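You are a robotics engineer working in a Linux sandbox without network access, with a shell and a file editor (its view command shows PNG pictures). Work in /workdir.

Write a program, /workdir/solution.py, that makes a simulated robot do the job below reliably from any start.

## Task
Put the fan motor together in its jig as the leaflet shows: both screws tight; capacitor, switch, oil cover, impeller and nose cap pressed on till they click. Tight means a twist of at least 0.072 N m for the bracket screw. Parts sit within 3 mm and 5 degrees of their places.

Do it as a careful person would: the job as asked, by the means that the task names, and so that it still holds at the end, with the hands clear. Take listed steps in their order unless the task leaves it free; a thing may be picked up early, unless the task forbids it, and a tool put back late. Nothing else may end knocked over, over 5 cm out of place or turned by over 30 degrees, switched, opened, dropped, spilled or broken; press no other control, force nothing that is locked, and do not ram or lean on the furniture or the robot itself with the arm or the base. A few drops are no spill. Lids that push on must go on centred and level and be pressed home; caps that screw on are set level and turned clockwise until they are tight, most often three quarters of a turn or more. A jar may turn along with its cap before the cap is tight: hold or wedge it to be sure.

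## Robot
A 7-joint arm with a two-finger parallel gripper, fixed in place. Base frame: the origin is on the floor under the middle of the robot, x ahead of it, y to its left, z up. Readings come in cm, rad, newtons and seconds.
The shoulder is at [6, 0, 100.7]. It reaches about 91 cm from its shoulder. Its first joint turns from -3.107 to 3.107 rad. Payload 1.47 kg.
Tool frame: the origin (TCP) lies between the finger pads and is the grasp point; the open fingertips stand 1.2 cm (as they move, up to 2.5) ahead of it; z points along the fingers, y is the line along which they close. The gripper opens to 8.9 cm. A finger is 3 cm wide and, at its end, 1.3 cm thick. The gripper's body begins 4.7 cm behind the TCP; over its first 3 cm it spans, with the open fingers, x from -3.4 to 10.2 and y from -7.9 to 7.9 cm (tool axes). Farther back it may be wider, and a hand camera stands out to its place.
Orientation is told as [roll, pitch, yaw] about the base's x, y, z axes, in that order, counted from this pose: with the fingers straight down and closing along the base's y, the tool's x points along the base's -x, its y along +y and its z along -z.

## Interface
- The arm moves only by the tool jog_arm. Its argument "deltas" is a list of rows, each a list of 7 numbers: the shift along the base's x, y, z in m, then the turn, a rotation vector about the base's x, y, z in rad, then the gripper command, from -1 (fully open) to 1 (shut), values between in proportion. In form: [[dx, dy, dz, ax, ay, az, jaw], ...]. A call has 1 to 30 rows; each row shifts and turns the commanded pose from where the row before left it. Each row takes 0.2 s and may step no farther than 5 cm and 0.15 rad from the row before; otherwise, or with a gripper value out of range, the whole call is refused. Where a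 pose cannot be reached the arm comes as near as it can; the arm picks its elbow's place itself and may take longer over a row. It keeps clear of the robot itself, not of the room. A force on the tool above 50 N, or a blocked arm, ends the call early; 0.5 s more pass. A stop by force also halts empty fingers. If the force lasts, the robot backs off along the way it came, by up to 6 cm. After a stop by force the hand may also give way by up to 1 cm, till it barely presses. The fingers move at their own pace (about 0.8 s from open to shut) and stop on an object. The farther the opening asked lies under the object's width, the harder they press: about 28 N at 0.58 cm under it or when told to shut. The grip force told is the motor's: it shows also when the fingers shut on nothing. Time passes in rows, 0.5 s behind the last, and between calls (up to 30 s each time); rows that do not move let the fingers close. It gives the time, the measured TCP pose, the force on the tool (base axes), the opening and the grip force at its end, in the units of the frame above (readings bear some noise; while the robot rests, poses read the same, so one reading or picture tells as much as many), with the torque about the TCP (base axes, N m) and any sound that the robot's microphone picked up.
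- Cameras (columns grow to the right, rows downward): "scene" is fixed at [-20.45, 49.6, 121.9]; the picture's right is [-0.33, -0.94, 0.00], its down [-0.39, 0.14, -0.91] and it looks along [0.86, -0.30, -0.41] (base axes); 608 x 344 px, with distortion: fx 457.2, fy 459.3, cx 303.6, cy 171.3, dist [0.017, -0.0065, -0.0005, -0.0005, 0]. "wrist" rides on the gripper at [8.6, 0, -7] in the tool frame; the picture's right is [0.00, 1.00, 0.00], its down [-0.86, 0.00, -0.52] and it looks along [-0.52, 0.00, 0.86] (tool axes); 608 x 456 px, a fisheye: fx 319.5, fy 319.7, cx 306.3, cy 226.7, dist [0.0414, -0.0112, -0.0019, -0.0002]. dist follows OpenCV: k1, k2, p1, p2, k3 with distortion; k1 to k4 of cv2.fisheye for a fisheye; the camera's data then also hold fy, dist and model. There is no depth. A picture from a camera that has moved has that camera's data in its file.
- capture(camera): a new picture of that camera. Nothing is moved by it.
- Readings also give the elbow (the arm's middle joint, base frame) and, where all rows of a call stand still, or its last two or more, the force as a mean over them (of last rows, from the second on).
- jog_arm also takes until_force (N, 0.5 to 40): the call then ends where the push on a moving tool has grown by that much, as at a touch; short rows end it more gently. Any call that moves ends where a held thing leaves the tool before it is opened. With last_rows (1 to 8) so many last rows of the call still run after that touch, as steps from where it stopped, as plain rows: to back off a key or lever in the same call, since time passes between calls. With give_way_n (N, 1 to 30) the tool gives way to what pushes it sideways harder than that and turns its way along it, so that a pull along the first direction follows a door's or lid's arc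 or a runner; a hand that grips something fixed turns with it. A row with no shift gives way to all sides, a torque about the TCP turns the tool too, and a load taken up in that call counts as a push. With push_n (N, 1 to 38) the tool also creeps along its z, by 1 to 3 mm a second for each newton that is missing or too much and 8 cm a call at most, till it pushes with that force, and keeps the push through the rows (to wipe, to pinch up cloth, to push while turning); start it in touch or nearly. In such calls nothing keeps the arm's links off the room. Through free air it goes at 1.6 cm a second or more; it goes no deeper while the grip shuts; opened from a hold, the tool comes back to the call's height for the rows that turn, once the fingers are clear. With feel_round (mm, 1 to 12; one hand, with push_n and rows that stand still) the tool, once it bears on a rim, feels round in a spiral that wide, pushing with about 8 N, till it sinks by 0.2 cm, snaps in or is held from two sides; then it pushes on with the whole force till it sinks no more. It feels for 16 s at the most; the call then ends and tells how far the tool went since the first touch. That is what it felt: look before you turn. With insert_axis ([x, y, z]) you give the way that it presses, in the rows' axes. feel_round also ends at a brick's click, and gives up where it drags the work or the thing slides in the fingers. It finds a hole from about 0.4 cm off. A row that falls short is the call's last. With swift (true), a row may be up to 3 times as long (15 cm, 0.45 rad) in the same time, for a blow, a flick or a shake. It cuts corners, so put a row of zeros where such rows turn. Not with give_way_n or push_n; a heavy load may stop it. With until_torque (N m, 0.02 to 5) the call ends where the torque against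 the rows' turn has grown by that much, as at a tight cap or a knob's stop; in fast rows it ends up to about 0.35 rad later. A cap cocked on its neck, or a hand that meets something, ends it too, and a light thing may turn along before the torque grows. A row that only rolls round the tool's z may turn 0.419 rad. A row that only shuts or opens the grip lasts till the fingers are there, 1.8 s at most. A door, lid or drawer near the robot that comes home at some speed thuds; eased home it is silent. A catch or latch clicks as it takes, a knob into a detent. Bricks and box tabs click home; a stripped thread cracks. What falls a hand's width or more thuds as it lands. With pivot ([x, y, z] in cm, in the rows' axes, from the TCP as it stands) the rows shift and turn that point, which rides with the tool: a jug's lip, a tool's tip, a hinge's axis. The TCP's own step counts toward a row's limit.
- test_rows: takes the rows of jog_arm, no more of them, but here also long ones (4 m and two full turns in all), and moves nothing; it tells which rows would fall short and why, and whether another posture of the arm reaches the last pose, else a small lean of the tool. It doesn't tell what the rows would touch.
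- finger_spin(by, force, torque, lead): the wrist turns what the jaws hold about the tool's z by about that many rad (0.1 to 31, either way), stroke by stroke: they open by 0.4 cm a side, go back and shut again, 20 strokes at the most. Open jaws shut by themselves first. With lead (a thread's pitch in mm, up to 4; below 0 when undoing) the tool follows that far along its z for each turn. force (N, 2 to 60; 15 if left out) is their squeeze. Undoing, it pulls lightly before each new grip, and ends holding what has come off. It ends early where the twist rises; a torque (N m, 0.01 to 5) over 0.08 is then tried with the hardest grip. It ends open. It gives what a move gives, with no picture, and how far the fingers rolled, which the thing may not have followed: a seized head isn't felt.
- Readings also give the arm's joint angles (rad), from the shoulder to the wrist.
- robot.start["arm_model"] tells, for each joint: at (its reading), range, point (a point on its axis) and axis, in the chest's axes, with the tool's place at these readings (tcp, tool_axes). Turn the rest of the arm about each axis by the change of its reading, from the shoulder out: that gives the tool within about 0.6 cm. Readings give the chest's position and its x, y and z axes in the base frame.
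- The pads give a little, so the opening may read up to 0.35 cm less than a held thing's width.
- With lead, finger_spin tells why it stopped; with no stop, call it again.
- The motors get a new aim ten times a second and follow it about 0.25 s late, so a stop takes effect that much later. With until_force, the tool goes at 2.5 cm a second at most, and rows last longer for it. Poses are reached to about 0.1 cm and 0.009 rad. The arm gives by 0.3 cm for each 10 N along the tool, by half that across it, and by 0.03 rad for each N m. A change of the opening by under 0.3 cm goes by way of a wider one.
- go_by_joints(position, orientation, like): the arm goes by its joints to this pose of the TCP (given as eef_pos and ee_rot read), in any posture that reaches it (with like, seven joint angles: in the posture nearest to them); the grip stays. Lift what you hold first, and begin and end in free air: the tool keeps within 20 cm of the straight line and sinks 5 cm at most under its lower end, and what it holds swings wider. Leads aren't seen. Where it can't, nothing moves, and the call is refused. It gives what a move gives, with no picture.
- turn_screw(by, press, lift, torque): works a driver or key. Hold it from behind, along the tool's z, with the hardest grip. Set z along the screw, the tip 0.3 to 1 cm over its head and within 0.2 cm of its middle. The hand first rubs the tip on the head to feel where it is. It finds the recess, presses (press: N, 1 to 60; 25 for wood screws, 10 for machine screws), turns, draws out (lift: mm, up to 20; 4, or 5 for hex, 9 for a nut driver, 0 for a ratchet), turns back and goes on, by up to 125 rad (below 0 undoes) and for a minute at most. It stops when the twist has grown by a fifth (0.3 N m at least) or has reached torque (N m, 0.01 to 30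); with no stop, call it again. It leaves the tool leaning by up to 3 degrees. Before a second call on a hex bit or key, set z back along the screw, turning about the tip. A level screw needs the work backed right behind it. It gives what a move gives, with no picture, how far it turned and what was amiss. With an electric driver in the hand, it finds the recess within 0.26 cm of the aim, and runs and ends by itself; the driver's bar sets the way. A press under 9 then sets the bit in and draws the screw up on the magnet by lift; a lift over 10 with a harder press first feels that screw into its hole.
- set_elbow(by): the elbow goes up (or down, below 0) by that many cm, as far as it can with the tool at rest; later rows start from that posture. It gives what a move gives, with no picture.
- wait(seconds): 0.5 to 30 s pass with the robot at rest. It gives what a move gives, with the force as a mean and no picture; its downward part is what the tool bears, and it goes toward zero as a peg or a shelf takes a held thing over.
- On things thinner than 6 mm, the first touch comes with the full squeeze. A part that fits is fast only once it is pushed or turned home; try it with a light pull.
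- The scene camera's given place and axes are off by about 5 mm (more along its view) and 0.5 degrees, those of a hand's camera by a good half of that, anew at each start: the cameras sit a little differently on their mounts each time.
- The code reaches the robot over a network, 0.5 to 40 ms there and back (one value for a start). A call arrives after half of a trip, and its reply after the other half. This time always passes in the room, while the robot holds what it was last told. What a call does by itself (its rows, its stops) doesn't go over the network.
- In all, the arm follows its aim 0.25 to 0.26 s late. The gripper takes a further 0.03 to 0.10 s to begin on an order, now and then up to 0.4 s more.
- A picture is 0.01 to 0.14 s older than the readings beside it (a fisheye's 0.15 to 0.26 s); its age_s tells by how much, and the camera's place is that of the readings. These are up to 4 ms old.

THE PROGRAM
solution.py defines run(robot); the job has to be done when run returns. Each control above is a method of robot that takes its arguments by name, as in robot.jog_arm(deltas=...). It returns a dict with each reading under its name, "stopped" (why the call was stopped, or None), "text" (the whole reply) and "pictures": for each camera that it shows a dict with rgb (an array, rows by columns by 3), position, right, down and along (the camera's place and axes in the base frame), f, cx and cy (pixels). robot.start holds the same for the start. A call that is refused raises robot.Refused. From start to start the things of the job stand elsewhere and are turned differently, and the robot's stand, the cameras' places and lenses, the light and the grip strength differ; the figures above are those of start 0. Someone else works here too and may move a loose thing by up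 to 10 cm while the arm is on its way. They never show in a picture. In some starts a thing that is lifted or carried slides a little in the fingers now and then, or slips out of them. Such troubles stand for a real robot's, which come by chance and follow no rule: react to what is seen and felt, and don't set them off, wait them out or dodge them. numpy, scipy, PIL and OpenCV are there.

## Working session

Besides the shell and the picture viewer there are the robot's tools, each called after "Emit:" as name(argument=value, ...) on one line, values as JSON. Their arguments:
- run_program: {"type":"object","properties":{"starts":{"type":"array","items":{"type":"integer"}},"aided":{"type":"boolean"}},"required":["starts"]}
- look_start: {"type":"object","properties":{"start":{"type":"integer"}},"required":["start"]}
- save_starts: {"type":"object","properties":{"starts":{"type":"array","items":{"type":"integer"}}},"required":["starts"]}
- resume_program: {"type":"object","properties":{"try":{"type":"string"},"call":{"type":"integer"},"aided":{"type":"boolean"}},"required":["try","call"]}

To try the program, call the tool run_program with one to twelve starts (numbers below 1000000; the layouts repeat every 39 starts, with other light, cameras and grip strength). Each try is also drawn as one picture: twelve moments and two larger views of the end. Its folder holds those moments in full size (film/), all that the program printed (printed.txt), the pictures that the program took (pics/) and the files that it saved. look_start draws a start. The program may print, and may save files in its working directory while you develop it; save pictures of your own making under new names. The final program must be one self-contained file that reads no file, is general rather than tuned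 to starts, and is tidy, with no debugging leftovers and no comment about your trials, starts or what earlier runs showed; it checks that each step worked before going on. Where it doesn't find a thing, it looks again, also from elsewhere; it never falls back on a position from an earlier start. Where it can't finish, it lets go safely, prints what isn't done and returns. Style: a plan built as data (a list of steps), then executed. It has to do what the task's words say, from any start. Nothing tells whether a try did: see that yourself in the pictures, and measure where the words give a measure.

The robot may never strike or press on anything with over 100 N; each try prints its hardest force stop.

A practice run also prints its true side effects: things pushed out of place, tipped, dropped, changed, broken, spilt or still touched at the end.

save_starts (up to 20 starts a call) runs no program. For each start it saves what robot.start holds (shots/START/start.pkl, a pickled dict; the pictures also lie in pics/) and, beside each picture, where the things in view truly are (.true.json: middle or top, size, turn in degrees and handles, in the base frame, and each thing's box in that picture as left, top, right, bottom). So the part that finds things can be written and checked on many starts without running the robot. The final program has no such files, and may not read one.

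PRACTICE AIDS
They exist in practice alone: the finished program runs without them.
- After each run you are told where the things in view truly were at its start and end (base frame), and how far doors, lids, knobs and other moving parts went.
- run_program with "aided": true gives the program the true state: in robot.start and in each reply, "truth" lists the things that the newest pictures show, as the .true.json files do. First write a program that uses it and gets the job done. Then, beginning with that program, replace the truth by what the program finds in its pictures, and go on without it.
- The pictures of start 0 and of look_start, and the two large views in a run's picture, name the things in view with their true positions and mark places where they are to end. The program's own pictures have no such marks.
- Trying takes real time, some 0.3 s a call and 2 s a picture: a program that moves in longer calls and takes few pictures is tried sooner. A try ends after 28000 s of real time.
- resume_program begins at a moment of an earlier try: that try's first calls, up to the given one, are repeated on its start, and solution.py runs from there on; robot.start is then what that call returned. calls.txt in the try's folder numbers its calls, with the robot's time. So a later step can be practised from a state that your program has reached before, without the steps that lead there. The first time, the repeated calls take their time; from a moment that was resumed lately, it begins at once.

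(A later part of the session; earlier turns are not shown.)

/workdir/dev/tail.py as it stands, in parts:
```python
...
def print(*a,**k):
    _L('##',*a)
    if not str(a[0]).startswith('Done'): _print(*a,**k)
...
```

```bash
cd /workdir && cat src/60_grips.py; sed -n 284,292p src/80_work.py
```

```text
# ---------------------------------------------------------------- choosing grips

@dataclass(eq=False)
class Faces:
    """Two opposite faces by which a part can be held. They lie along the y of a frame, a width apart,
    and reach so far along its x and its z."""
    frame: np.ndarray
    width: float
    reach: tuple
    cost: float = 0.0
    rough: bool = False         # good for moving the part, not for fitting it


def sides(width, low, high, half=0.0, yaw=0, x=0.0, cost=0.0, rough=False):
    return Faces(pose((x, 0, (low + high) / 2), yaw=yaw * DEG), width, (half, (high - low) / 2), cost, rough)


def ends(height, reach, cost=1.0):
    return [Faces(pose(EZ * height / 2, turn(way * DEG * EX)), height, reach, cost) for way in (90, -90)]


FACES = {
    FOOT: [sides(1.18, 2.3, 5.5, 0, yaw, x, 0.6 * abs(np.cos(yaw * DEG))) for x in (-4, 4) for yaw in range(0, 360, 30)],
    CAPACITOR: [sides(3.36, 0.8, 3.05, 0.6, 90), sides(1.42, 0.8, 3.05, 1.55), *ends(3.17, (0.7, 0), 2.0)],
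    SWITCH: [sides(2.0, 0.8, 2.55, 0.65, 90), sides(1.5, 0.8, 2.55, 0.9), *ends(3.17, (0.5, 0), 2.0)],
    PLAIN_BUSH: [sides(1.74, 0.05, 1.55), *ends(1.6, (0.6, 0.6))],
    STATOR: [sides(5.58, 0.55, 3.0, 0, yaw, cost=abs(yaw) / 150) for yaw in range(-45, 46, 15)],
    ROTOR: [sides(0.98, 4.0, 7.25), sides(0.58, 7.5, 10.5, cost=0.5), sides(2.7, 1.7, 3.75)],
    SPACER: [sides(1.6, 0.05, 0.97), *ends(1.02, (0.55, 0.55))],
    TOP_BRACKET: [sides(3.0, 0.6, 1.28, 4.8),
                  *(Faces(pose(0.97 * EZ, turn(roll * DEG * EX)), 3.08, (4.8, 0.1), 1.0, True) for roll in (-14, -11, 11, 14)),
                  *(sides(3.0, 0.6, 1.28, 0.9, 0, x, 1.0, True) for x in (-4, 4))],
    SCREW: [sides(0.88, 1.65, 1.97), *ends(1.99, (0.15, 0.15)), sides(0.48, 0.1, 1.55, cost=2.0, rough=True)],
    FLANGED_BUSH: [sides(2.5, 0.95, 1.66), *ends(1.71, (0.6, 0.6))],
    OIL_COVER: [sides(3.2, 0.05, 1.17), *ends(1.22, (1.1, 1.1))],
    IMPELLER: [sides(3.2, 1.2, 2.13, 0, yaw) for yaw in range(0, 120, 15)],
    NOSE_CAP: [sides(2.22, 0.05, 1.15)],
}

# How parts are set down for a new grip, if not upright or sideways: their own directions that point down then.
RESTS = {CAPACITOR: CAPACITOR.downs, SWITCH: SWITCH.downs, SCREW: SCREW.downs[2:],
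         **dict.fromkeys((FOOT, STATOR, TOP_BRACKET, IMPELLER), [UPRIGHT])}


class Grips:
    """The tool poses, in a part's axes, that hold it by two faces. Each comes from one of a ring of ways."""

    def __init__(self, kind, faces):
        self.width, tip, frame, (half, rise) = faces.width, fingertip(faces.width), faces.frame, faces.reach
        self.endwise, self.rough = abs(frame[2, 1]) > 0.5, faces.rough
        count = 1 if self.endwise and not kind.folds else 48
        self.ways = frame @ pose(axes=aimed(0.0, np.arange(count) * 7.5 * DEG)) @ pose(-tip * EZ)
        patch = apply(frame, lattice(*[span(-r, r, np.clip(r / 4, 0.04, 0.15)) for r in (half, 0, rise)]))
        aside = np.array([0, 0.4, 0.8, 1.05, 1.28, *np.arange(1.7, max(half, rise) + 1.2, 0.6)])
        shifts = lattice(np.unique(np.r_[aside, -aside]), [0], 0.15 * np.arange(-10, 12))
        costs = np.array([self.judge(shifts, *(apply(back, p) for p in (patch, kind.shape.skin(0.2), kind.middle)))
                          for back in inverse(self.ways)])
        self.way, shift = np.nonzero(np.isfinite(costs))
        self.poses, self.cost = self.ways[self.way] @ pose(shifts[shift]), costs[self.way, shift] + faces.cost

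    def only(self, grip):
        """The like of these grips with one tool pose alone."""
        one = copy(self)
        one.ways, one.poses, one.way, one.cost = grip[None], grip[None], np.zeros(1, int), np.zeros(1)
        return one

    def judge(self, shifts, patch, skin, weight_at):
        """How poorly the pads hold the part's faces at some shifts of the tool; without end where they cannot."""
        tip, (aside, column) = fingertip(self.width), np.unique(shifts[:, 0], return_inverse=True)
        across = np.abs(skin[:, 0] - aside[:, None])
        wider = (across < 1.65) & (np.abs(np.abs(skin[:, 1]) - self.width / 2 - 2.5) < 2.46)
        deepest = np.minimum(np.where(wider, skin[:, 2], 99).min(1) - tip - 0.08, np.where(across < 4, skin[:, 2], 99).min(1) + 4)
        x, behind = patch[:, 0] - shifts[:, :1], tip + shifts[:, 2:] - patch[:, 2]
        within = np.minimum(1.5 - np.abs(x), np.minimum(behind, 3.2 - behind))
        covered, secure = (within > 0.02) / ((within > 0.02).sum(1, keepdims=True) + 1e-9), within.max(1)
        middle = [(covered * c).sum(1) for c in (x, behind)]
        length = np.sqrt(12 * sum((covered * (c - m[:, None]) ** 2).sum(1) for c, m in zip((x, behind), middle)))
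        lever = np.hypot(weight_at[0] - shifts[:, 0] - middle[0], tip - weight_at[2] + shifts[:, 2] - middle[1])
        cost = 0.2 / secure.clip(0.1, 0.7) + 0.35 / length.clip(0.1) + 0.12 * lever + 0.1 * np.abs(shifts[:, 0])
        return np.where((secure > 0.14) & (length > 0.2) & (behind.min(1) < 0.5) & (shifts[:, 2] < deepest[column]), cost, np.inf)


@cache
def grips_of(kind):
    return [Grips(kind, faces) for faces in FACES[kind]]


@dataclass(frozen=True)
class Fit:
    """How the open hand fits round a part: each finger's gap, the margin kept, and how far the hand
    stands off the part's middle, so that one finger draws the part in."""
    gap: float
    margin: float
    cost: float
    aside: float = 0.0

    def opening(self, width):
        return round(min(WIDE_OPEN, width + 2 * (self.gap + abs(self.aside))), 2)

    @cache
    def swept(self, width):
        """Points that the hand passes as it comes along the tool's z and closes: tips, palm and fingers."""
        apart = fingers(self.opening(width)).skin(0.5)
        points = np.r_[apart, fingers(width).skin(0.5), apart[::2] - 2.5 * EZ]
        if self.aside:
            points = np.r_[points, fingers(round(width + self.gap + abs(self.aside), 2)).skin(0.5)]
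        tips = points[points[:, 2] > fingertip(self.opening(width)) - 0.2]
        return [p + self.aside * EY for p in (tips, PALM.skin(1.3), points)]


FITS = [Fit(0.2, 0.1, 1.0), Fit(0.35, 0.2, 0.4), Fit(0.6, 0.4, 0.0)]
DRAWING_FITS = [Fit(0.3, 0.1, 3.0 + 0.4 * abs(aside), aside) for aside in (-0.8, 0.8, -1.5, 1.5)]


class Site:
    """A pose of a part among its neighbours, where it is to be taken or let go."""

    def __init__(self, kind, place, relief, chain, fits=FITS):
        if not kind.folds:
            level = cross(EZ, place[:3, 2])
            side = unit(level if norm(level) > 0.1 else cross(place[:3, 2], relief.bench[:3, 0]))
            place = pose(place[:3, 3], np.c_[cross(side, place[:3, 2]), side, place[:3, 2]])
        self.poses = place @ pose(yaw=np.arange(0, 360, 360 / (kind.folds or 24)) * DEG)
        self.kind, self.relief, self.chain, self.fits, self.reach, self.tried = kind, relief, chain, fits, {}, {}

    def reach_costs(self, grips):
        """For each way and each of the part's like poses: how awkward it is for the arm."""
        if grips not in self.reach:
            tools = self.poses @ grips.ways[:, None]
            lean = np.arccos((-tools[..., 2, 2]).clip(-1, 1))
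            steepest = 98 if self.poses[0, 2, 3] > TABLE + 5 else 68
            fair = (lean < steepest * DEG) & (np.abs(tools[..., 2, 1]) < 0.75) & (tools[..., 2, 0] > -0.8)
            costs = np.full(lean.shape, np.inf)
            if fair.any():
                outward = unit((self.poses[0, :3, 3] - self.chain.shoulder) * (1, 1, 0))
                backed = np.outer(4 * (-tools[fair][:, :3, 2] @ outward).clip(0), outward)
                joints, strain = self.chain.strains(tools[fair])
                strain = np.maximum(strain, self.chain.strains(shifted(tools[fair], 3 * EZ + backed), joints)[1])
                free = self.relief.headroom(np.eye(4), self.chain.link_points(joints), 0.8) > 0.5
                costs[fair] = np.where(free, 0.7 * lean[fair] ** 2 + 0.6 * tools[fair][:, 2, 1] ** 2 + strain, np.inf)
            self.reach[grips] = costs
        return self.reach[grips]

    def best(self, grips, index):
        """For some of the grips: the least cost here, with the like pose and the fit that give it."""
        known = self.tried.setdefault(grips, np.full((len(grips.cost), 3), np.nan))
        new = index[np.isnan(known[index, 0])]
        reach = self.reach_costs(grips)[grips.way[new]]
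        costs, fits = np.full(reach.shape, np.inf), np.zeros(reach.shape)
        for number, fit in enumerate(self.fits):
            roomier = 0 < number < len(FITS)
            rows, columns = np.nonzero(np.isfinite(costs) if roomier else np.isfinite(reach) & np.isinf(costs))
            tools = self.poses[columns] @ grips.poses[new[rows]]
            tips, palm, swept = fit.swept(grips.width)
            for points, margin, above in ((tips, fit.margin, 0.1), (palm, 2 * fit.margin, 0.3), (swept, fit.margin, 0.1)):
                free = self.relief.headroom(tools, points, margin) > above
                rows, columns, tools = rows[free], columns[free], tools[free]
            if fit.aside:
                drawn = shifted(self.poses[columns], fit.aside * tools[:, :3, 1])
                free = (self.relief.headroom(drawn, self.kind.shape.skin(0.5)) > -0.1) & (np.abs(tools[:, 2, 1]) < 0.05)
                rows, columns = rows[free], columns[free]
            costs[rows, columns], fits[rows, columns] = reach[rows, columns] + fit.cost, number
        which = costs.argmin(1)
        known[new] = np.c_[costs.min(1), which, fits[np.arange(len(new)), which]]
        return known[index].T

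    def raised(self, height):
        return Site(self.kind, shifted(self.poses[0], height * EZ), self.relief, self.chain) if height else self

    def has_grip(self):
        return best_transfer(self.kind, self, self).grips is not None


@dataclass
class Transfer:
    """A grip that serves at two sites, with the part's poses and the hand's fits there."""
    cost: float = np.inf
    grips: Grips = None
    index: int = 0
    poses: tuple = ()
    fits: tuple = ()

    @property
    def grip(self):
        return self.grips.poses[self.index]

    def opening(self, end):
        return self.fits[end].opening(self.grips.width)


def best_transfer(kind, start, end, bound=np.inf, shunned=(), exact=False):
    """The cheapest grip that takes a part from one site to another. Grips like the shunned ones cost more."""
    found = Transfer(bound)
    for grips in grips_of(kind):
        if grips.cost.min() > found.cost or (exact and grips.rough):
            continue
        extra = grips.cost + sum(0.6 * (norm(turn_between(grips.poses, old)) < 0.1) for old in shunned)
        least = extra + sum(site.reach_costs(grips).min(1)[grips.way] for site in (start, end))
        order, batch = np.argsort(least), 600 // len(start.poses)
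        for row in range(0, len(order), batch):
            index = order[row:row + batch]
            index = index[least[index] < found.cost]
            if not len(index):
                break
            index = index[np.isfinite(start.best(grips, index)[0])]
            both = [site.best(grips, index) for site in (start, end)]
            total = extra[index] + both[0][0] + both[1][0]
            if len(index) and total.min() < found.cost:
                i = total.argmin()
                found = Transfer(total[i], grips, index[i], [s.poses[int(e[1, i])] for s, e in zip((start, end), both)],
                                 [s.fits[int(e[2, i])] for s, e in zip((start, end), both)])
    return found if found.grips else Transfer()


def spare_sites(kind, relief, chain, avoided=(), rests=None):
    """Lists of sites, each on a free stretch of the bench near the jig, for the ways in which a part can lie."""
    rests = rests or [shortest_turn(down, -EZ) for down in RESTS.get(kind, (UPRIGHT, SIDEWAYS))]
    spots = apply(relief.bench, lattice(np.arange(-24, 25), np.arange(BENCH_FRONT + 4, 18), [0]))
    room = cv2.distanceTransform((relief.heights < 0.1).astype(np.uint8), cv2.DIST_L2, 3) * relief.CELL
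    room = room[relief.cells(apply(relief.back, spots))] - 0.7 * kind.size
    merit = room.clip(None, 4) - 0.04 * norm(spots - relief.bench[:3, 3]) - 0.3 * (norm((spots - chain.shoulder)[:, :2]) - 58).clip(0)
    merit -= sum(0.5 * (14 - norm((spots - point)[:, :2])).clip(0) for point in avoided)
    for _ in range(3):
        spot, sites = spots[merit.argmax()], []
        for rest in rests:
            around = 1 if abs(rest[2, 2]) > 0.99 and not kind.folds else 12
            for place in pose(axes=rest, yaw=np.arange(around) * 30 * DEG + heading(relief.bench)):
                place = shifted(place, spot - place[:3, :3] @ kind.middle)
                place = shifted(place, EZ * (TABLE - apply(place, kind.shape.skin(0.1))[:, 2].min()))
                if relief.headroom(place, kind.shape.skin(0.3), 0.6) > -0.1:
                    sites.append(Site(kind, place, relief, chain))
        merit[norm(spots - spot) < 6] = -99
        yield sites


def plan_transfer(kind, start, seat, shunned=()):
    """The next transfer that brings a part nearer to its seat, and whether it ends there."""
    if not start.has_grip():
        return Transfer(), False
    detour = 1.0
    best, direct = best_transfer(kind, start, seat, shunned=shunned, exact=True), True
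    total = best.cost
    for sites in spare_sites(kind, start.relief, start.chain):
        if total < 3.5 + 2 * min(grips.cost.min() for grips in grips_of(kind)):
            break
        for site in sites:
            there = best_transfer(kind, start, site, total - detour - 1, shunned)
            onward = best_transfer(kind, site, seat, total - detour - there.cost, exact=True) if there.grips else there
            if onward.grips:
                best, direct, total = there, False, there.cost + onward.cost + detour
        if best.grips:
            break
    return (best, direct) if best.grips or kind.size > 3 else (plan_long_way(kind, start, seat, shunned), False)


def plan_long_way(kind, start, seat, shunned):
    """The first of up to four transfers that bring a small part to its seat, found by going back from there.
    If need be it ends just above the bench, where the fingers have more room."""
    for sites in islice(spare_sites(kind, start.relief, start.chain), 2):
        stops = [(0, seat)]
        for _ in range(3):
            costs = [min((cost + best_transfer(kind, site, stop, exact=stop is seat).cost for cost, stop in stops[:4]),
                         default=np.inf) for site in sites]
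            stops = sorted(((cost, site) for cost, site in zip(costs, sites) if cost < np.inf), key=first)
            sites = [site for cost, site in zip(costs, sites) if cost == np.inf]
            for fall in (0, 1.2):
                ways = [(cost, best_transfer(kind, start, stop.raised(fall), shunned=shunned)) for cost, stop in stops]
                if ways := [(cost + there.cost, there) for cost, there in ways if there.grips]:
                    return min(ways, key=first)[1]
    return Transfer()


def plan_shove(thing, crowd, others, chain, chance):
    """A pose for the shut fingers beside a thing, and a shift that takes it to more room, or that tips it over
    if it stands on edge. The one relief has the thing in it, the other has not."""
    kind, axis, (tips, palm, swept) = thing.kind, thing.pose[:3, 2], FITS[0].swept(0.0)
    skin, hand, on_edge = kind.shape.skin(0.3), np.r_[tips, swept[::3], palm[::2]], thing.on_edge
    alone = Relief(crowd.bench, crowd.leaflet).adding([thing])
    bearing, side, tilt, back, aside = lattice(np.arange(24) * 15 * DEG, np.arange(8) * 45 * DEG, np.arange(-30, 46, 15) * DEG,
                                               np.arange(1.2, kind.size + 3, 0.3), [-0.6, 0, 0.6]).T
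    ways = ring(bearing)
    tools = pose(thing.middle - ways * back[:, None] + cross(EZ, ways) * aside[:, None], aimed(bearing + side, tilt))
    tools = tools @ pose(-fingertip(0) * EZ)
    tools[:, 2, 3] += thing.middle[2] + (0.55 * thing.rise if on_edge else 0.25 - thing.rise) - apply(tools, tips)[..., 2].min(1)
    toppling = (np.abs(ways @ axis) if kind.reversible else -ways @ axis) / (norm(axis[:2]) + 1e-9)
    kept, found = np.flatnonzero((toppling > 0.6) | (not on_edge)), []
    for points in (tips, hand):
        tools[kept, 2, 3] += (0.1 - crowd.headroom(tools[kept], points, 0.2)).clip(0)
        overlap = -alone.headroom(shifted(tools[kept], 0.9 * ways[kept]), tips)
        kept, overlap = kept[overlap > 0.12], overlap[overlap > 0.12]
    efforts = np.zeros(len(tools))
    efforts[kept] = 0.3 / overlap.clip(None, 0.6) + (crowd.headroom(tools[kept], tips, 0.5) < 0.1)
    efforts += tilt ** 2 + np.abs(aside) + 0.5 * np.abs(np.sin(2 * side)) - 10 * toppling * on_edge
    efforts += 1.5 * chance.random(24)[np.unique(bearing, return_inverse=True)[1]] * (not on_edge)
    kept = kept[np.argsort(efforts[kept] + 2 * chance.random(len(kept)))[:1500]]
    for length in np.arange(0, 5.1, 0.7):
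        moved, places = (shifted(start, length * ways[kept]) for start in (tools[kept], thing.pose))
        u, v, _ = apply(crowd.back, apply(places, kind.middle)).T
        joints, costs = chain.strains(moved)
        free = (others.headroom(moved, hand, 0.2) > 0.09) & (on_edge | (others.headroom(places, (skin + kind.middle) / 2) > -0.1))
        free &= (others.headroom(np.eye(4), chain.link_points(joints), 0.8) > 0.5) & np.isfinite(costs)
        costs += efforts[kept] - 0.5 * min(length, 4)
        costs += sum(others.headroom(places, skin, margin) < -0.2 for margin in (0, 0.5, 1.5, 3))
        costs += 2 * (np.maximum(u - BENCH_RIGHT, BENCH_FRONT - v) + 5).clip(0)
        safe = free & (length > 1.3) & (u < BENCH_RIGHT - 1.5) & (v > BENCH_FRONT + 1.5)
        found += [(cost, tools[i], length * ways[i]) for cost, i in zip(costs[safe], kept[safe])]
        if not len(kept := kept[free]):
            break
    if not found:
        raise Trouble(f"there is no way to take the {thing.name}")
    return min(found, key=first)[1:]
    def screw_in(self, screw):
        """Turns a screw in with the fingertips. Tells whether, with its head down, it has twice been felt to be tight."""
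        cell, arm, bracket = self.cell, self.arm, self.cell.things["top bracket"]
        spot = np.r_[screw.pose[:2, 3], apply(bracket.pose, 1.33 * EZ)[2]]
        middle = self.upright_pose(spot, ASTRIDE, [screw], heading(bracket.pose) + np.array([0, np.pi]))
        arm.grip(ASTRIDE + 0.6)
        cell.travel(shifted(middle, 1.5 * EZ))
        rounds, tight = list(ROUNDS), 0
        for _ in range(2 * len(ROUNDS)):
```

```bash
cd /workdir && cat src/70_cell.py src/90_plan.py
```

```text
# ---------------------------------------------------------------- looking and getting about

# Views of the whole bench: the spot in the jig's axes, the distance, and the hand's bearing and tilt in degrees.
SURVEY = [((u, v), 28, 90, 20) for u, v in ((-21, -2), (-7, -2), (7, -2), (21, -2), (21, 15), (7, 15), (-7, 15), (-21, 15))]
SURVEY += [((3, 3), 25, 180, 0), ((14, 5), 25, 0, 10), ((3, 3), 25, 90, 50)]
WHOLE_BENCH = (-33, 32.5, -14, 28)
WIDE_BERTH = 1.2


class Cell:
    """What is known of the bench and of the things on it."""

    def __init__(self, robot):
        self.arm, self.chance = Arm(robot), np.random.default_rng(0)
        self.mount, self.green, self.room = np.eye(4), None, None
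        self.things, self.fitted, self.reliefs = {}, [], {}
        self.seen = []                          # the views of the last close look
        self.held, self.hold = None, None       # the thing in the hand, and its pose in the tool's axes

    @property
    def bench(self):
        return self.room.bench

    @property
    def loose(self):
        return [t for t in self.things.values() if t.name in LOOSE and t not in self.fitted and t is not self.held]

    def others(self, *without):
        return [t for t in self.things.values() if t not in without and t is not self.held]

    def relief(self, *without):
        """The heights of all that is known, but for some things and the one in the hand."""
        things = self.others(*without)
        key = id(self.room), b"".join(thing.pose.tobytes() for thing in things)
        if key not in self.reliefs:
            self.reliefs = {**dict(list(self.reliefs.items())[-3:]), key: self.room.adding(things)}
        return self.reliefs[key]

    # ---- getting about

    def clear(self, tools, joints, margin):
        """Which of the arm's poses keep a margin from everything? With a wide one, an empty hand also
        clears whatever may have been moved into its way."""
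        points, relief = hand_points(round(self.arm.opening, 1))[::2], self.relief()
        if self.held:
            points = np.r_[points, apply(self.hold, self.held.kind.shape.skin(0.5))]
        free = relief.headroom(tools, points, margin) > margin
        free &= relief.headroom(np.eye(4), self.arm.chain.link_points(joints), 0.4) > 0.3
        if margin >= WIDE_BERTH and not self.held:
            tallest = max([apply(t.pose, t.kind.shape.skin(0.5))[:, 2].max() for t in self.loose] + [TABLE])
            floor = tallest + 0.7 if "rotor" in self.things else TABLE + 12
            free &= apply(tools, points[::4])[..., 2].min(1) > floor
        return free

    def lifts(self, tool, joints, margin):
        """Free poses that a straight move from a pose reaches, upward, more upright and to where the elbow
        has more room: (cost, pose, joints)."""
        lean = turn_between(np.eye(3), shortest_turn(tool[:3, 2], -EZ))
        rightings = [0, 0.25, 0.5] if norm(lean) > 0.4 and abs(joints[5]) > 0.6 else [0]
        rise, pull, right = lattice([0, 1.5, 3.5, 6, 9, 13, 18, 24], [0, 2.5, 7], rightings).T
        way = tool[:3, 3] - self.arm.chain.shoulder if joints[3] > 2.7 else apply(self.bench, (-2, -12, 0)) - tool[:3, 3]
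        shifts = np.outer(rise, EZ) + np.outer(pull, unit(way * (1, 1, 0)))
        tools = pose(tool[:3, 3] + shifts, turn(np.outer(right, lean)) @ tool[:3, :3])
        angles, fair = self.arm.chain.solve(tools, joints)
        fair &= self.arm.chain.leeway(angles) > 0.15
        angles[0], fair[0] = joints, True
        fair &= (np.abs(angles - joints).max(1) < 1.2) & self.clear(tools, angles, margin)
        for i in np.flatnonzero(fair & (pull + right > 0)):
            shares = fractions(rise[i] + pull[i] + 10 * right[i], 0.7)
            fair[i] = self.clear(between(tool, tools[i], shares), joints + np.outer(shares, angles[i] - joints), 0.1).all()
        return [(rise[i] + 1.5 * pull[i] + 16 * right[i], tools[i], angles[i]) for i in np.flatnonzero(fair)]

    def swing_is_clear(self, start, end, margin):
        joints = np.linspace(start, end, 3 + int(np.abs(end - start).max() / 0.04))
        tools = self.arm.chain.forward(joints)[0]
        return self.clear(tools[::4], joints[::4], margin).all() and self.clear(tools, joints, margin).all()

    def route(self, start, goal, margin=WIDE_BERTH):
        """The lowest way between two poses of the arm: where it leaves the one, and comes down to the other."""
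        ways = sorted(product(self.lifts(*start, margin), self.lifts(*goal, margin)), key=lambda way: way[0][0] + way[1][0])
        return next(((up, down) for up, down in ways[:150] if self.swing_is_clear(up[2], down[2], margin)), None)

    def next_leg(self, goal):
        """The first leg of a way to a goal, direct or by a place high over the bench, and whether it is the last."""
        here = self.arm.aim, self.arm.joints
        hubs = self.bench @ pose([(-2, -6, 22), (-8, -12, 30)], aimed(90 * DEG, 0.0))
        for margin in (WIDE_BERTH, 0.6):
            if leg := self.route(here, goal, margin):
                return leg, margin, True
            for hub in zip(hubs, self.arm.chain.solve(hubs)[0]):
                if self.route(hub, goal, margin) and (leg := self.route(here, hub, margin)):
                    return leg, margin, False
        raise NoWay("there is no free way to a pose")

    def travel(self, goal):
        """Goes to a pose, over all that stands between."""
        arm = self.arm
        (joints,), (reached,) = arm.chain.solve(goal[None])
        for _ in range(5 * reached):
            ((rise, up, _), (_, down, angles)), margin, last = self.next_leg((goal, joints))
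            if rise:
                arm.jog(up, 2.0)
            if self.swing_is_clear(arm.joints, angles, margin - 0.4):
                arm.swing(down, angles)
                if last and not np.allclose(goal, arm.aim) and arm.jog(goal, 0.5, until_force=6):
                    raise Trouble("the hand met something on its way down")
                if last:
                    return
        raise NoWay("a pose is out of reach")

    def leave_door(self):
        """Turns the whole arm away from the door till it has room."""
        joints = self.arm.joints + np.outer(np.arange(0, 0.8, 0.1), np.eye(7)[0])
        tools = self.arm.chain.forward(joints)[0]
        points = np.concatenate([apply(tools, hand_points(WIDE_OPEN)), self.arm.chain.link_points(joints)], 1)
        if turned := apply(inverse(self.bench), points)[..., 0].max(1).clip(BENCH_RIGHT - 8).argmin():
            self.arm.swing(tools[turned], joints[turned])

    # ---- looking

    def view(self):
        view = View(self.arm.picture(), self.arm.tool, self.arm.opening, self.mount)
        if self.green is not None:
            view.paint(self.bench, self.green, self.room.leaflet)
        return view

    def look_at(self, point, distance, manner=None, unlike=(), without=()):
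        """A view of a point: in a manner (bearing, tilt), or else aslant and unlike some other views."""
        bearing, tilt, further = lattice(np.arange(24) * 15 * DEG, np.arange(-25, 66, 15) * DEG, [1, 1.15, 1.35, 1.6]).T
        axes = aimed(bearing + heading(self.bench), tilt)
        rays = axes @ LENS[:3, :3] @ unit([0, -0.2, 1])
        tools = pose(point - rays * (distance * further)[:, None] - axes @ LENS[:3, 3], axes)
        if manner:
            costs = np.abs(wrap(bearing - manner[0] * DEG)) + 2 * np.abs(tilt - manner[1] * DEG)
        else:
            sight = point + 0.3 * EZ - rays[:, None] * np.arange(0.6, 14, 0.3)[:, None]
            costs = 1.5 * np.abs(np.arccos(-rays[:, 2]) - 30 * DEG) + 0.3 * np.abs(tilt)
            costs += 2 * (self.relief(*without).headroom(np.eye(4), sight, 0.3) < 0)
            u, v, _ = apply(inverse(self.bench), point - rays * (point[2] + 1.5 - TABLE) / rays[:, 2:].clip(None, -0.1)).T
            costs += 0.8 * (np.maximum(u - BENCH_RIGHT, BENCH_FRONT - v) + 1).clip(0, 1.5)
            for alike in (rays @ unit(point - view.eye) for view in unlike):
                costs += 5 * (alike - 0.72).clip(0) + 60 * (alike - 0.94).clip(0)
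        joints, strain = self.arm.chain.strains(tools)
        costs += 3 * (further - 1) + 0.08 * np.abs(joints - self.arm.joints).max(1) + 0.4 * strain
        order = np.argsort(costs)[:np.isfinite(costs).sum()]
        order, here = order[self.clear(tools[order], joints[order], 1.6)], (self.arm.aim, self.arm.joints)
        for i in [next((i for i in order[:3] if self.route(here, (tools[i], joints[i]))), None), *order[:20:4]]:
            if i is not None:
                with suppress(NoWay):
                    self.travel(tools[i])
                    return self.view()
        raise Trouble("a spot cannot be looked at")

    def look_round(self, point, distance, count=2, without=()):
        views = []
        for _ in range(count):
            views.append(self.look_at(point, distance, unlike=views, without=without))
        return views

    def survey(self, turned=0):
        return [self.look_at(apply(self.bench, (*spot, 0)), distance, (bearing + turned, tilt))
                for spot, distance, bearing, tilt in SURVEY]

    def learn_bench(self):
        """Finds the bench, its fixtures and the leaflet, and the hand camera's true place. Returns the views."""
        shoulder, leaflet = self.arm.chain.shoulder, (25, 0, 0)
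        bench, _ = find_bench([View(self.arm.picture("scene"))], np.zeros(2), 85, 1.0, np.arange(0, 360, 3) * DEG)
        self.room, views = Relief.of_room(bench, shoulder, leaflet, doubt=1), []
        self.leave_door()
        for half, looks in ((8, lambda: [self.look_at(apply(self.bench, (2, 0, 0)), 36, (90, 20))]), (2, self.survey)):
            views += looks()
            yaws = heading(bench) + np.arange(-6, 7) * half * 0.2 * DEG
            bench, match = find_bench(views, bench[:2, 3], half, 0.4, yaws)
            if match < 1:
                raise Trouble("the jig is not to be seen")
            self.room = Relief.of_room(bench, shoulder, leaflet, doubt=1.5)
        fixtures = [Thing(name, kind, bench @ pose((*place, 0))) for name, (kind, place) in FIXTURES.items()]
        for fixture in fixtures:
            fit([fixture], views, fixtures, (1, 1, 0, 0, 0, 0.1), (8, 6, 6, 4, 4, 3))
        for _ in range(5):
            before, self.mount = self.mount, calibrate(fixtures, views, fixtures, self.mount, (4, 3, 2, 2, 1.5, 1))
            if np.abs(self.mount - before).max() < 0.01:
                break
        self.things, bench = {fixture.name: fixture for fixture in fixtures}, fixtures[0].pose
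        self.green = bench_green(views, bench)
        self.room = Relief.of_room(bench, shoulder, find_leaflet(views, bench, self.green))
        for view in views:
            view.paint(bench, self.green, self.room.leaflet)
        return views

    # ---- finding

    def ground(self, thing=None):
        """What loose things may rest on."""
        firm = [t for t in self.others(thing) if t.name in FIXTURES or t in self.fitted]
        return Relief(self.bench, self.room.leaflet).adding(firm)

    def area_round(self, point, radius):
        u, v, _ = apply(inverse(self.bench), point)
        return u - radius, u + radius, v - radius, v + radius

    def candidates(self, name, views, area):
        """Where a thing may be: the best fit at each of several places, the best first."""
        old, places = self.things.get(name), []
        for score, thing in find(name, LOOSE[name], views, self.others(old), self.ground(old), area, self.chance):
            if all(norm(thing.middle - other.middle) > 1.5 for _, other in places):
                places.append((score, thing))
        return places

    def take_stock(self, views):
        """Finds the loose things: first those that are plain to see, then the rest by a closer look."""
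        for name in LOOSE:
            found = self.candidates(name, views, WHOLE_BENCH)
            best, rival = [*(score for score, _ in found), 0, 0][:2]
            if best > (0.36 if LOOSE[name] is SCREW else min(SURE, max(0.13, 2 * rival))):
                self.things[name] = found[0][1]
        for name in LOOSE:
            if name not in self.things:
                self.search(name, views, WHOLE_BENCH)

    def examine(self, thing):
        """Looks closely where a thing is thought to be, from more sides while in doubt, and fits it anew.
        Tells whether it is there."""
        known, best = self.things.get(thing.name), thing
        distance = 13 + 1.2 * thing.kind.size
        views = self.look_round(thing.middle, distance, 1 + (thing.kind is SCREW), [known])
        while len(views) < 4:
            views.append(self.look_at(best.middle, distance, unlike=views, without=[known]))
            same = Thing(thing.name, thing.kind, best.pose)
            found = [(1.03 * settle(same, views, self.others(known), self.ground(known)), same)]
            found += self.candidates(thing.name, views, self.area_round(thing.middle, thing.kind.size + 2.5))
            score, best = max(found, key=first)
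            if not 0.3 * SURE < score < SURE:
                break
        if score < (0.5 if thing.kind in (SCREW, SCREWDRIVER) else 0.65) * SURE:
            return False
        self.things.setdefault(thing.name, thing).pose = best.pose
        self.seen = views
        return True

    def search(self, name, views, area):
        """Examines the places in an area where a thing may be, till it is found."""
        return any(self.examine(thing) for _, thing in self.candidates(name, views, area)[:4])

    def locate(self, name):
        """Makes sure of where a thing is; if it has gone, looks round its place, then all over the bench."""
        thing = self.things.get(name)
        if thing and (self.examine(thing) or self.search(name, self.look_round(thing.middle * (1, 1, 0) + TABLE * EZ, 28, 3),
                                                         self.area_round(thing.middle, 16))):
            return thing
        for side in (-1, 1):
            if self.search(name, self.survey(side * self.chance.uniform(20, 70)), WHOLE_BENCH):
                return self.things[name]
        raise Missing(f"the {name} is not to be found")

    def gone(self, thing, views):
        """Do the views show that a thing is not where it was?"""
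        spots = apply(thing.pose, thing.kind.probes[0])
        views = [view for view in best_views(thing, views) if norm(view.eye - thing.middle) < 36
                 and len(view.unhidden(spots, self.others(thing))) > 0.5 * len(spots)]
        return bool(views) and colour_match(thing, views, self.others(thing)) < 0.13


# ---------------------------------------------------------------- the plan

PLAN = [
    Stocktaking(),
    Fitting("foot bracket", "jig", (0, 0, 0), 0.6),
    Fitting("switch", "foot bracket", (0, 4.6, 0.6), 0.7, finish="click", snug=0.95, straddle=1.1),
    Fitting("capacitor", "foot bracket", (0, -4.5, 0.6), 0.7, finish="click", snug=0.95),
    Fitting("plain bush", "foot bracket", (0, 0, 0.4), 0.8, drop=0.45),
    Fitting("stator", "foot bracket", (0, 0, 1.35), 3.8, drop=1.2),
    Fitting("rotor", "plain bush", (0, 0, 0.45), 4.4),
    Fitting("spacer", "rotor", (0, 0, 4.3), 6.8, drop=0.7, shaft=2.2),
    Fitting("top bracket", "foot bracket", (0, 0, 5.1), 6.0, shaft=4.6),
    Fitting("first screw", "top bracket", (-4, 0, 5.3), 1.15, finish="screw"),
    Fitting("second screw", "top bracket", (4, 0, 5.3), 1.15, finish="screw"),
    Fitting("flanged bush", "top bracket", (0, 0, 5.55), 5.5, shaft=1.6),
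    Fitting("oil cover", "rotor", (0, 0, 6.45), 4.6, shaft=0, finish="click", snug=1.0, straddle=1.4),
    Fitting("impeller", "rotor", (0, 0, 7.8), 3.3, shaft=0, finish="click", snug=2.0, straddle=1.0),
    Fitting("nose cap", "rotor", (0, 0, 10.0), 1.1, shaft=0, finish="click", snug=0.6),
    Aligning("impeller", 3.2, 1.45),
]


def run(robot):
    assembly, left = Assembly(robot), list(PLAN)
    try:
        while left:
            assembly.carry_out(left[0])
            print(f"Done: {left.pop(0)}.")
    except (Trouble, ValueError) as trouble:
        print(f"Stopped: {trouble}. Not done: {', '.join(map(str, left))}.")
    assembly.stand_clear()
```

```bash
cd /workdir && awk 'length>125 {print FILENAME": "FNR": "length}' src/*.py; python - <<'E'
import ast,glob,collections,re
src=''.join(open(f).read() for f in sorted(glob.glob('src/*.py')))
t=ast.parse(src)
names=collections.Counter(re.findall(r'[A-Za-z_][A-Za-z_0-9]*',src))
for n in ast.walk(t):
    if isinstance(n,(ast.FunctionDef,ast.ClassDef)) and names[n.name]<2: print('unused',n.name)
    if isinstance(n,ast.Name) and isinstance(n.ctx,ast.Store) and names[n.id]<2: print('unused var',n.id,n.lineno)
    if isinstance(n,ast.Attribute) and isinstance(n.ctx,ast.Store) and names[n.attr]<2: print('unused attr',n.attr,n.lineno)
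    if isinstance(n,ast.alias) and names[(n.asname or n.name).split('.')[-1]]<2: print('unused imp',n.name)
for f in ast.walk(t):
    if isinstance(f,ast.FunctionDef):
        st={x.id for x in ast.walk(f) if isinstance(x,ast.Name) and isinstance(x.ctx,ast.Store)}|{a.arg for a in f.args.args}
        ld={x.id for x in ast.walk(f) if isinstance(x,ast.Name) and isinstance(x.ctx,ast.Load)}
        u=st-ld-{'_','self','cls'}
        if u: print(f.name,u)
E
cat dev/tail.py | head -150
```

```text
src/20_kit.py: 103: 130
src/20_kit.py: 128: 128
src/30_arm.py: 105: 130
src/40_view.py: 84: 126
src/50_fit.py: 132: 126
src/55_find.py: 110: 127
src/55_find.py: 111: 134
src/55_find.py: 200: 130
src/60_grips.py: 33: 127
src/60_grips.py: 74: 130
src/60_grips.py: 82: 130
src/60_grips.py: 223: 134
src/60_grips.py: 281: 127
src/60_grips.py: 286: 129
src/60_grips.py: 302: 130
src/80_work.py: 83: 129
src/80_work.py: 221: 127
src/80_work.py: 231: 128
src/80_work.py: 526: 127
__init__ {'layer'}


# ======== dev logging (not part of the final program)
import pickle as _pk, time as _tm, traceback as _tb, os as _os
np.set_printoptions(suppress=True,precision=2,linewidth=200)
_TN={'foot bracket':'motor foot bracket','stator':'wound stator','spacer':'shaft spacer','top bracket':'motor top bracket','first screw':'bracket screw','second screw':'bracket screw','impeller':'fan impeller','capacitor':'run capacitor','switch':'speed switch','screwdriver':'green cross screwdriver'}
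_G={'n':0,'calls':0,'truth':[],'cell':None,'t0':_tm.time()}
_print=print
def _L(*a): _print('  [%d]'%_G['calls'],*a,flush=True,file=open('log.txt','a'))
def print(*a,**k):
    _L('##',*a)
    if not str(a[0]).startswith('Done'): _print(*a,**k)
def _wrapm(cls,name,after=None,before=None):
    f=getattr(cls,name)
    def g(self,*a,**k):
        if before: before(self,*a,**k)
        r=f(self,*a,**k)
        if after: after(self,r,*a,**k)
        return r
    setattr(cls,name,g)
def _loc(p): return apply(inverse(_G['cell'].bench),p).round(2)
def _err(th,P=None):
    P=th.pose if P is None else P; sk=th.kind.shape.skin(.1); c=apply(P,(sk.min(0)+sk.max(0))/2); T=[t for t in _G['truth'] if t['name']==_TN.get(th.name,th.name)]
    own='tilt %.1f'%(np.arccos(P[2,2].clip(-1,1))/DEG)
    if not T: return own
    t=min(T,key=lambda t:norm(t['centre']-c)); return own+' truth-est %s tilt %s'%((np.array(t['centre'])-c).round(2),t['tilt'])
class _Rb:
    def __init__(s,r): s.r=r; s.start=r.start; s.Refused=r.Refused
    def __getattr__(s,n):
        def f(**k):
            if _G['calls']>2200 or _tm.time()-_G['t0']>3000: raise RuntimeError('dev cap')
            try: x=getattr(s.r,n)(**k); _G['calls']+=1
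            except s.r.Refused as e: _L('REFUSED',n,e,_G['cell'].arm.joints.round(2),_G['cell'].arm.tool[:3,3],{a:np.round(b,2) for a,b in k.items() if a!='deltas'}); raise
            if n=='capture': _G['truth']=x.get('truth',[])
            else:
                h=[l for l in x['text'].splitlines() if l.startswith('heard')]
                if h: _L(h)
                if x['stopped'] and 'asked' not in x['stopped']: _L('STOP',n,x['stopped'])
            return x
        return f
def _snap(tag):
    c=_G['cell']; _pk.dump(dict(mount=c.mount,green=c.green,bench=c.bench,leaflet=c.room.leaflet,things={n:t.pose for n,t in c.things.items()},fitted=[t.name for t in c.fitted],calls=_G['calls'],start={k:v for k,v in _G['start'].items() if k!='pictures'}),open(f'state_{tag}.pkl','wb'))
_pic=Arm.picture
def _picture(self,camera='wrist'):
    p=_pic(self,camera); _G['n']+=1; c=_G['cell']
    q=self.chain.solve(self.tool[None])[0][0]
    if np.abs(q-self.joints).max()>.3 and _G['n']>1: _L('POSTURE v%d'%_G['n'],self.joints.round(1),q.round(1))
    ok,buf=cv2.imencode('.png',p['rgb'])
    _pk.dump(dict(picture={**p,'rgb':buf},tool=self.tool,opening=self.opening,truth=_G['truth'],calls=_G['calls'],things={n:t.pose for n,t in c.things.items()},held=c.held and c.held.name,hold=c.hold,fitted=[t.name for t in c.fitted]),open('v%03d.pkl'%_G['n'],'wb')); return p
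Arm.picture=_picture
_wrapm(Cell,'__init__',lambda s,r,*a: _G.update(cell=s))
_wrapm(Cell,'take_stock',lambda s,r,*a:(_L('stock',[n for n in LOOSE if n not in s.things],np.round(s.room.leaflet,2),'%.0fs'%(_tm.time()-_G['t0'])),_snap('stock')))
_settle=settle
def settle(*a,**k):
    r=_settle(*a,**k); _G['best']=max(_G.get('best',0),r); return r
_wrapm(Cell,'examine',lambda s,r,t:_L('examine',t.name,'v%d'%_G['n'],r,'%.2f'%_G['best'],_loc(s.things.get(t.name,t).middle),_err(s.things.get(t.name,t))),lambda s,t:_G.update(best=0))
_wrapm(Cell,'gone',lambda s,r,t,v: r and _L('GONE',t.name,'v%d'%_G['n']))
def _tl(T): return round(float(np.copysign(np.arccos(-T[2,2].clip(-1,1)),T[2,0])/DEG))
_wrapm(Hands,'pick',None,lambda s,t,tr:_L('pick',t.name,'cost %.1f w %.2f'%(tr.cost,tr.grips.width),'tilts',[_tl(p@tr.grip) for p in tr.poses],'gaps',tr.fits[0].gap,tr.fits[0].aside,tr.fits[1].gap,'to',_loc(tr.poses[1][:3,3]),'q7',s.arm.chain.solve(np.array(tr.poses)@tr.grip)[0][:,6].round(1)))
_fit=fit
def fit(*a,**k):
    r=_fit(*a,**k); _G.setdefault('shares',[]).append(r); return r
def _hold(s,r,*a):
    c=s.cell; d=c.hold@inverse(_G['hold']); T=s.arm.tool; m=c.held.kind.middle
    _L('hold v%d w %.2f'%(_G['n'],s.arm.opening),r,'steady %.2f slid %.2f swung %.2f'%(_G['shares'][0],max(_G['shares'][1:-8]),max(_G['shares'][-8:])),'moved',(apply(c.hold,m)-apply(_G['hold'],m)).round(2),(turn_between(np.eye(4),d)/DEG).round(1),_err(c.held,T@c.hold))
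_wrapm(Hands,'check_hold',_hold,lambda s,*a:(_G.update(hold=s.cell.hold,shares=[])))
_traced=traced
def traced(t,v,o):
    r=_traced(t,v,o); _L('gripped v%d'%_G['n'],'look %.2f fit %.2f n %d'%(*_G['shares'][-2:],len(r[0]) if r else 0),_err(t)); return r
_jog=Arm.jog
def _jog2(s,goal,*a,**k):
    r=_jog(s,goal,*a,**k)
    if 'end' in _G and k.get('until_force') and r:
        P=s.tool@s.cell_.hold if s.cell_.held else s.tool; _G['touch'].append('%s F%s'%(((P[:3,3]-_G['end'][:3,3])).round(2),np.round(s.reply['wrist_force']).astype(int)))
    return r
Arm.jog=_jog2
_lower=Hands.lower
def _lower2(s,path,step):
    _G.update(end=path[-1],touch=[]); s.arm.cell_=s.cell
    try: r=_lower(s,path,step); return r
    finally: t=_G['touch']; _G.pop('end'); _L('lower',len(t),'touches',' | '.join(t if len(t)<7 else t[:3]+t[-3:]),'-> %.2f'%s.height_over(path[-1]))
Hands.lower=_lower2
_wrapm(Hands,'screw_in',lambda s,r,t:_L('run_down',r,' '.join(_G.pop('tq',[]))))
_wrapm(Hands,'feel',lambda s,r,g,o:_G.setdefault('tq',[]).append('%s%.2f'%(('L',r) if o>1 else ('H',r+.55))))
_wrapm(Hands,'push',lambda s,r,f,d:_L('push',f,'%.2f -> sank %.2f'%(d,r)))
_wrapm(Hands,'set_aside',None,lambda s:_L('SETASIDE',s.cell.held.name))
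_wrapm(Hands,'press',lambda s,r,*a:_L('push pressed'))
def _yaws(): return [int(t['yaw']) for t in _G['cell'].arm.robot.capture(camera='wrist').get('truth',[]) if t['name']=='bracket screw'] if _G['truth'] else ''
_follow=Arm.follow
def _follow2(s,tools,**k):
    a=s.tool; r=_follow(s,tools,**k)
    if k.get('until_torque'): _G.setdefault('tq',[]).append('%s(z%.2f w%.2f F%d)%s'%('*%d'%(norm(turn_between(a,s.tool))/DEG) if r else '-',s.tool[2,3]-tools[-1][2,3],s.opening,s.reply['finger_force'],str(_yaws()).replace(' ','')))
    return r
Arm.follow=_follow2
_wrapm(Hands,'twirl',lambda s,r,t,st,a:_L('twirl %.1f'%(a/DEG),_G.pop('tq',[])))
_wrapm(Assembly,'align',lambda s,r,st:_L('align v%d'%_G['n'],r,'%.2f'%max(_G['shares'][-20:]),'yaw %.1f'%(wrap(heading(s.cell.things[st.part].pose)-heading(s.cell.bench),120*DEG)/DEG),[wrap(t['yaw']*DEG-heading(s.cell.bench),120*DEG)/DEG for t in _G['truth'] if t['name']=='fan impeller']))
_cm=colour_match
def colour_match(*a):
    r=_cm(*a); _G.setdefault('cm',[]).append(r*_G.get('shares',[0])[-1]); return r
_insp=Assembly.inspect
def _insp2(s,st,*a):
    _G['cm']=[]; r=False
    try: _insp(s,st,*a); r=True
    finally: _G['cm'] and _L('inspect v%d'%_G['n'],st.part,r,'score %.2f'%max(_G['cm']),(inverse(s.seat(st))@s.cell.things[st.part].pose)[:3,3].round(2),_err(s.cell.things[st.part]),'foot',_loc(s.cell.things['foot bracket'].pose[:3,3])[:2])
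Assembly.inspect=_insp2
_wrapm(Hands,'shove',None,lambda s,t:_L('SHOVE',t.name,_err(t)))
_CFG=eval(open('/workdir/tmp/stress.txt').read()) if _os.path.exists('/workdir/tmp/stress.txt') else None
if _CFG:
    _rng=np.random.default_rng(_os.getpid()); _dropped=[]; _swing=Arm.swing
    def _swing2(s,goal,joints,halvings=3):
        c=_G['cell']
        if c.held and _dropped.count(c.held.name)<_CFG['n'].get(c.held.name,0) and halvings==3:
            _dropped.append(c.held.name)
            if True:
                f=min(1,_rng.uniform(.15,1.15)); q=s.joints+f*(joints-s.joints); T=s.chain.forward(q[None])[0][0]
                _swing(s,T,q); _L('DROP',c.held.name,'f %.2f'%f,_loc(apply(s.tool@c.hold,c.held.kind.middle))); s.grip(s.opening+1.0); s.call('wait',seconds=.5); raise Slip('dev drop')
        _swing(s,goal,joints,halvings)
    Arm.swing=_swing2
    if _CFG.get('upto'): del PLAN[_CFG['upto']+1:]
    if _CFG.get('noscrew'): Hands.screw_in=lambda s,t: True; SCREW_TRAVEL=0.0
_run=run
def run(robot):
    _G['start']=robot.start
    cfg=eval(open('/workdir/tmp/resume.txt').read()) if _os.path.exists('/workdir/tmp/resume.txt') else None
    if cfg and robot.start['time']>1:
        S=_pk.load(open(cfg,'rb')); robot.start.update({k:S['start'][k] for k in ('arm_model',)}); _G['calls']=S['calls']
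        def learn(c):
            c.mount,c.green=S['mount'],S['green']; c.room=Relief.of_room(S['bench'],c.arm.chain.shoulder,S['leaflet']); K={**LOOSE,**{n:k for n,(k,_) in FIXTURES.items()}}
            c.things={n:Thing(n,K[n],p) for n,p in S['things'].items()}; c.fitted=[c.things[n] for n in S['fitted']]; c.arm.grip(c.arm.opening)
        Cell.learn_bench=learn; Cell.take_stock=lambda c,v:None; PLAN[1:]=PLAN[1+max([0]+[i for i,s in enumerate(PLAN) if isinstance(s,Fitting) and s.part in S['fitted']]):]
    try: _run(_Rb(robot))
    except Exception as e: type(e).__name__=="_End" or print(_tb.format_exc(limit=-5))
```

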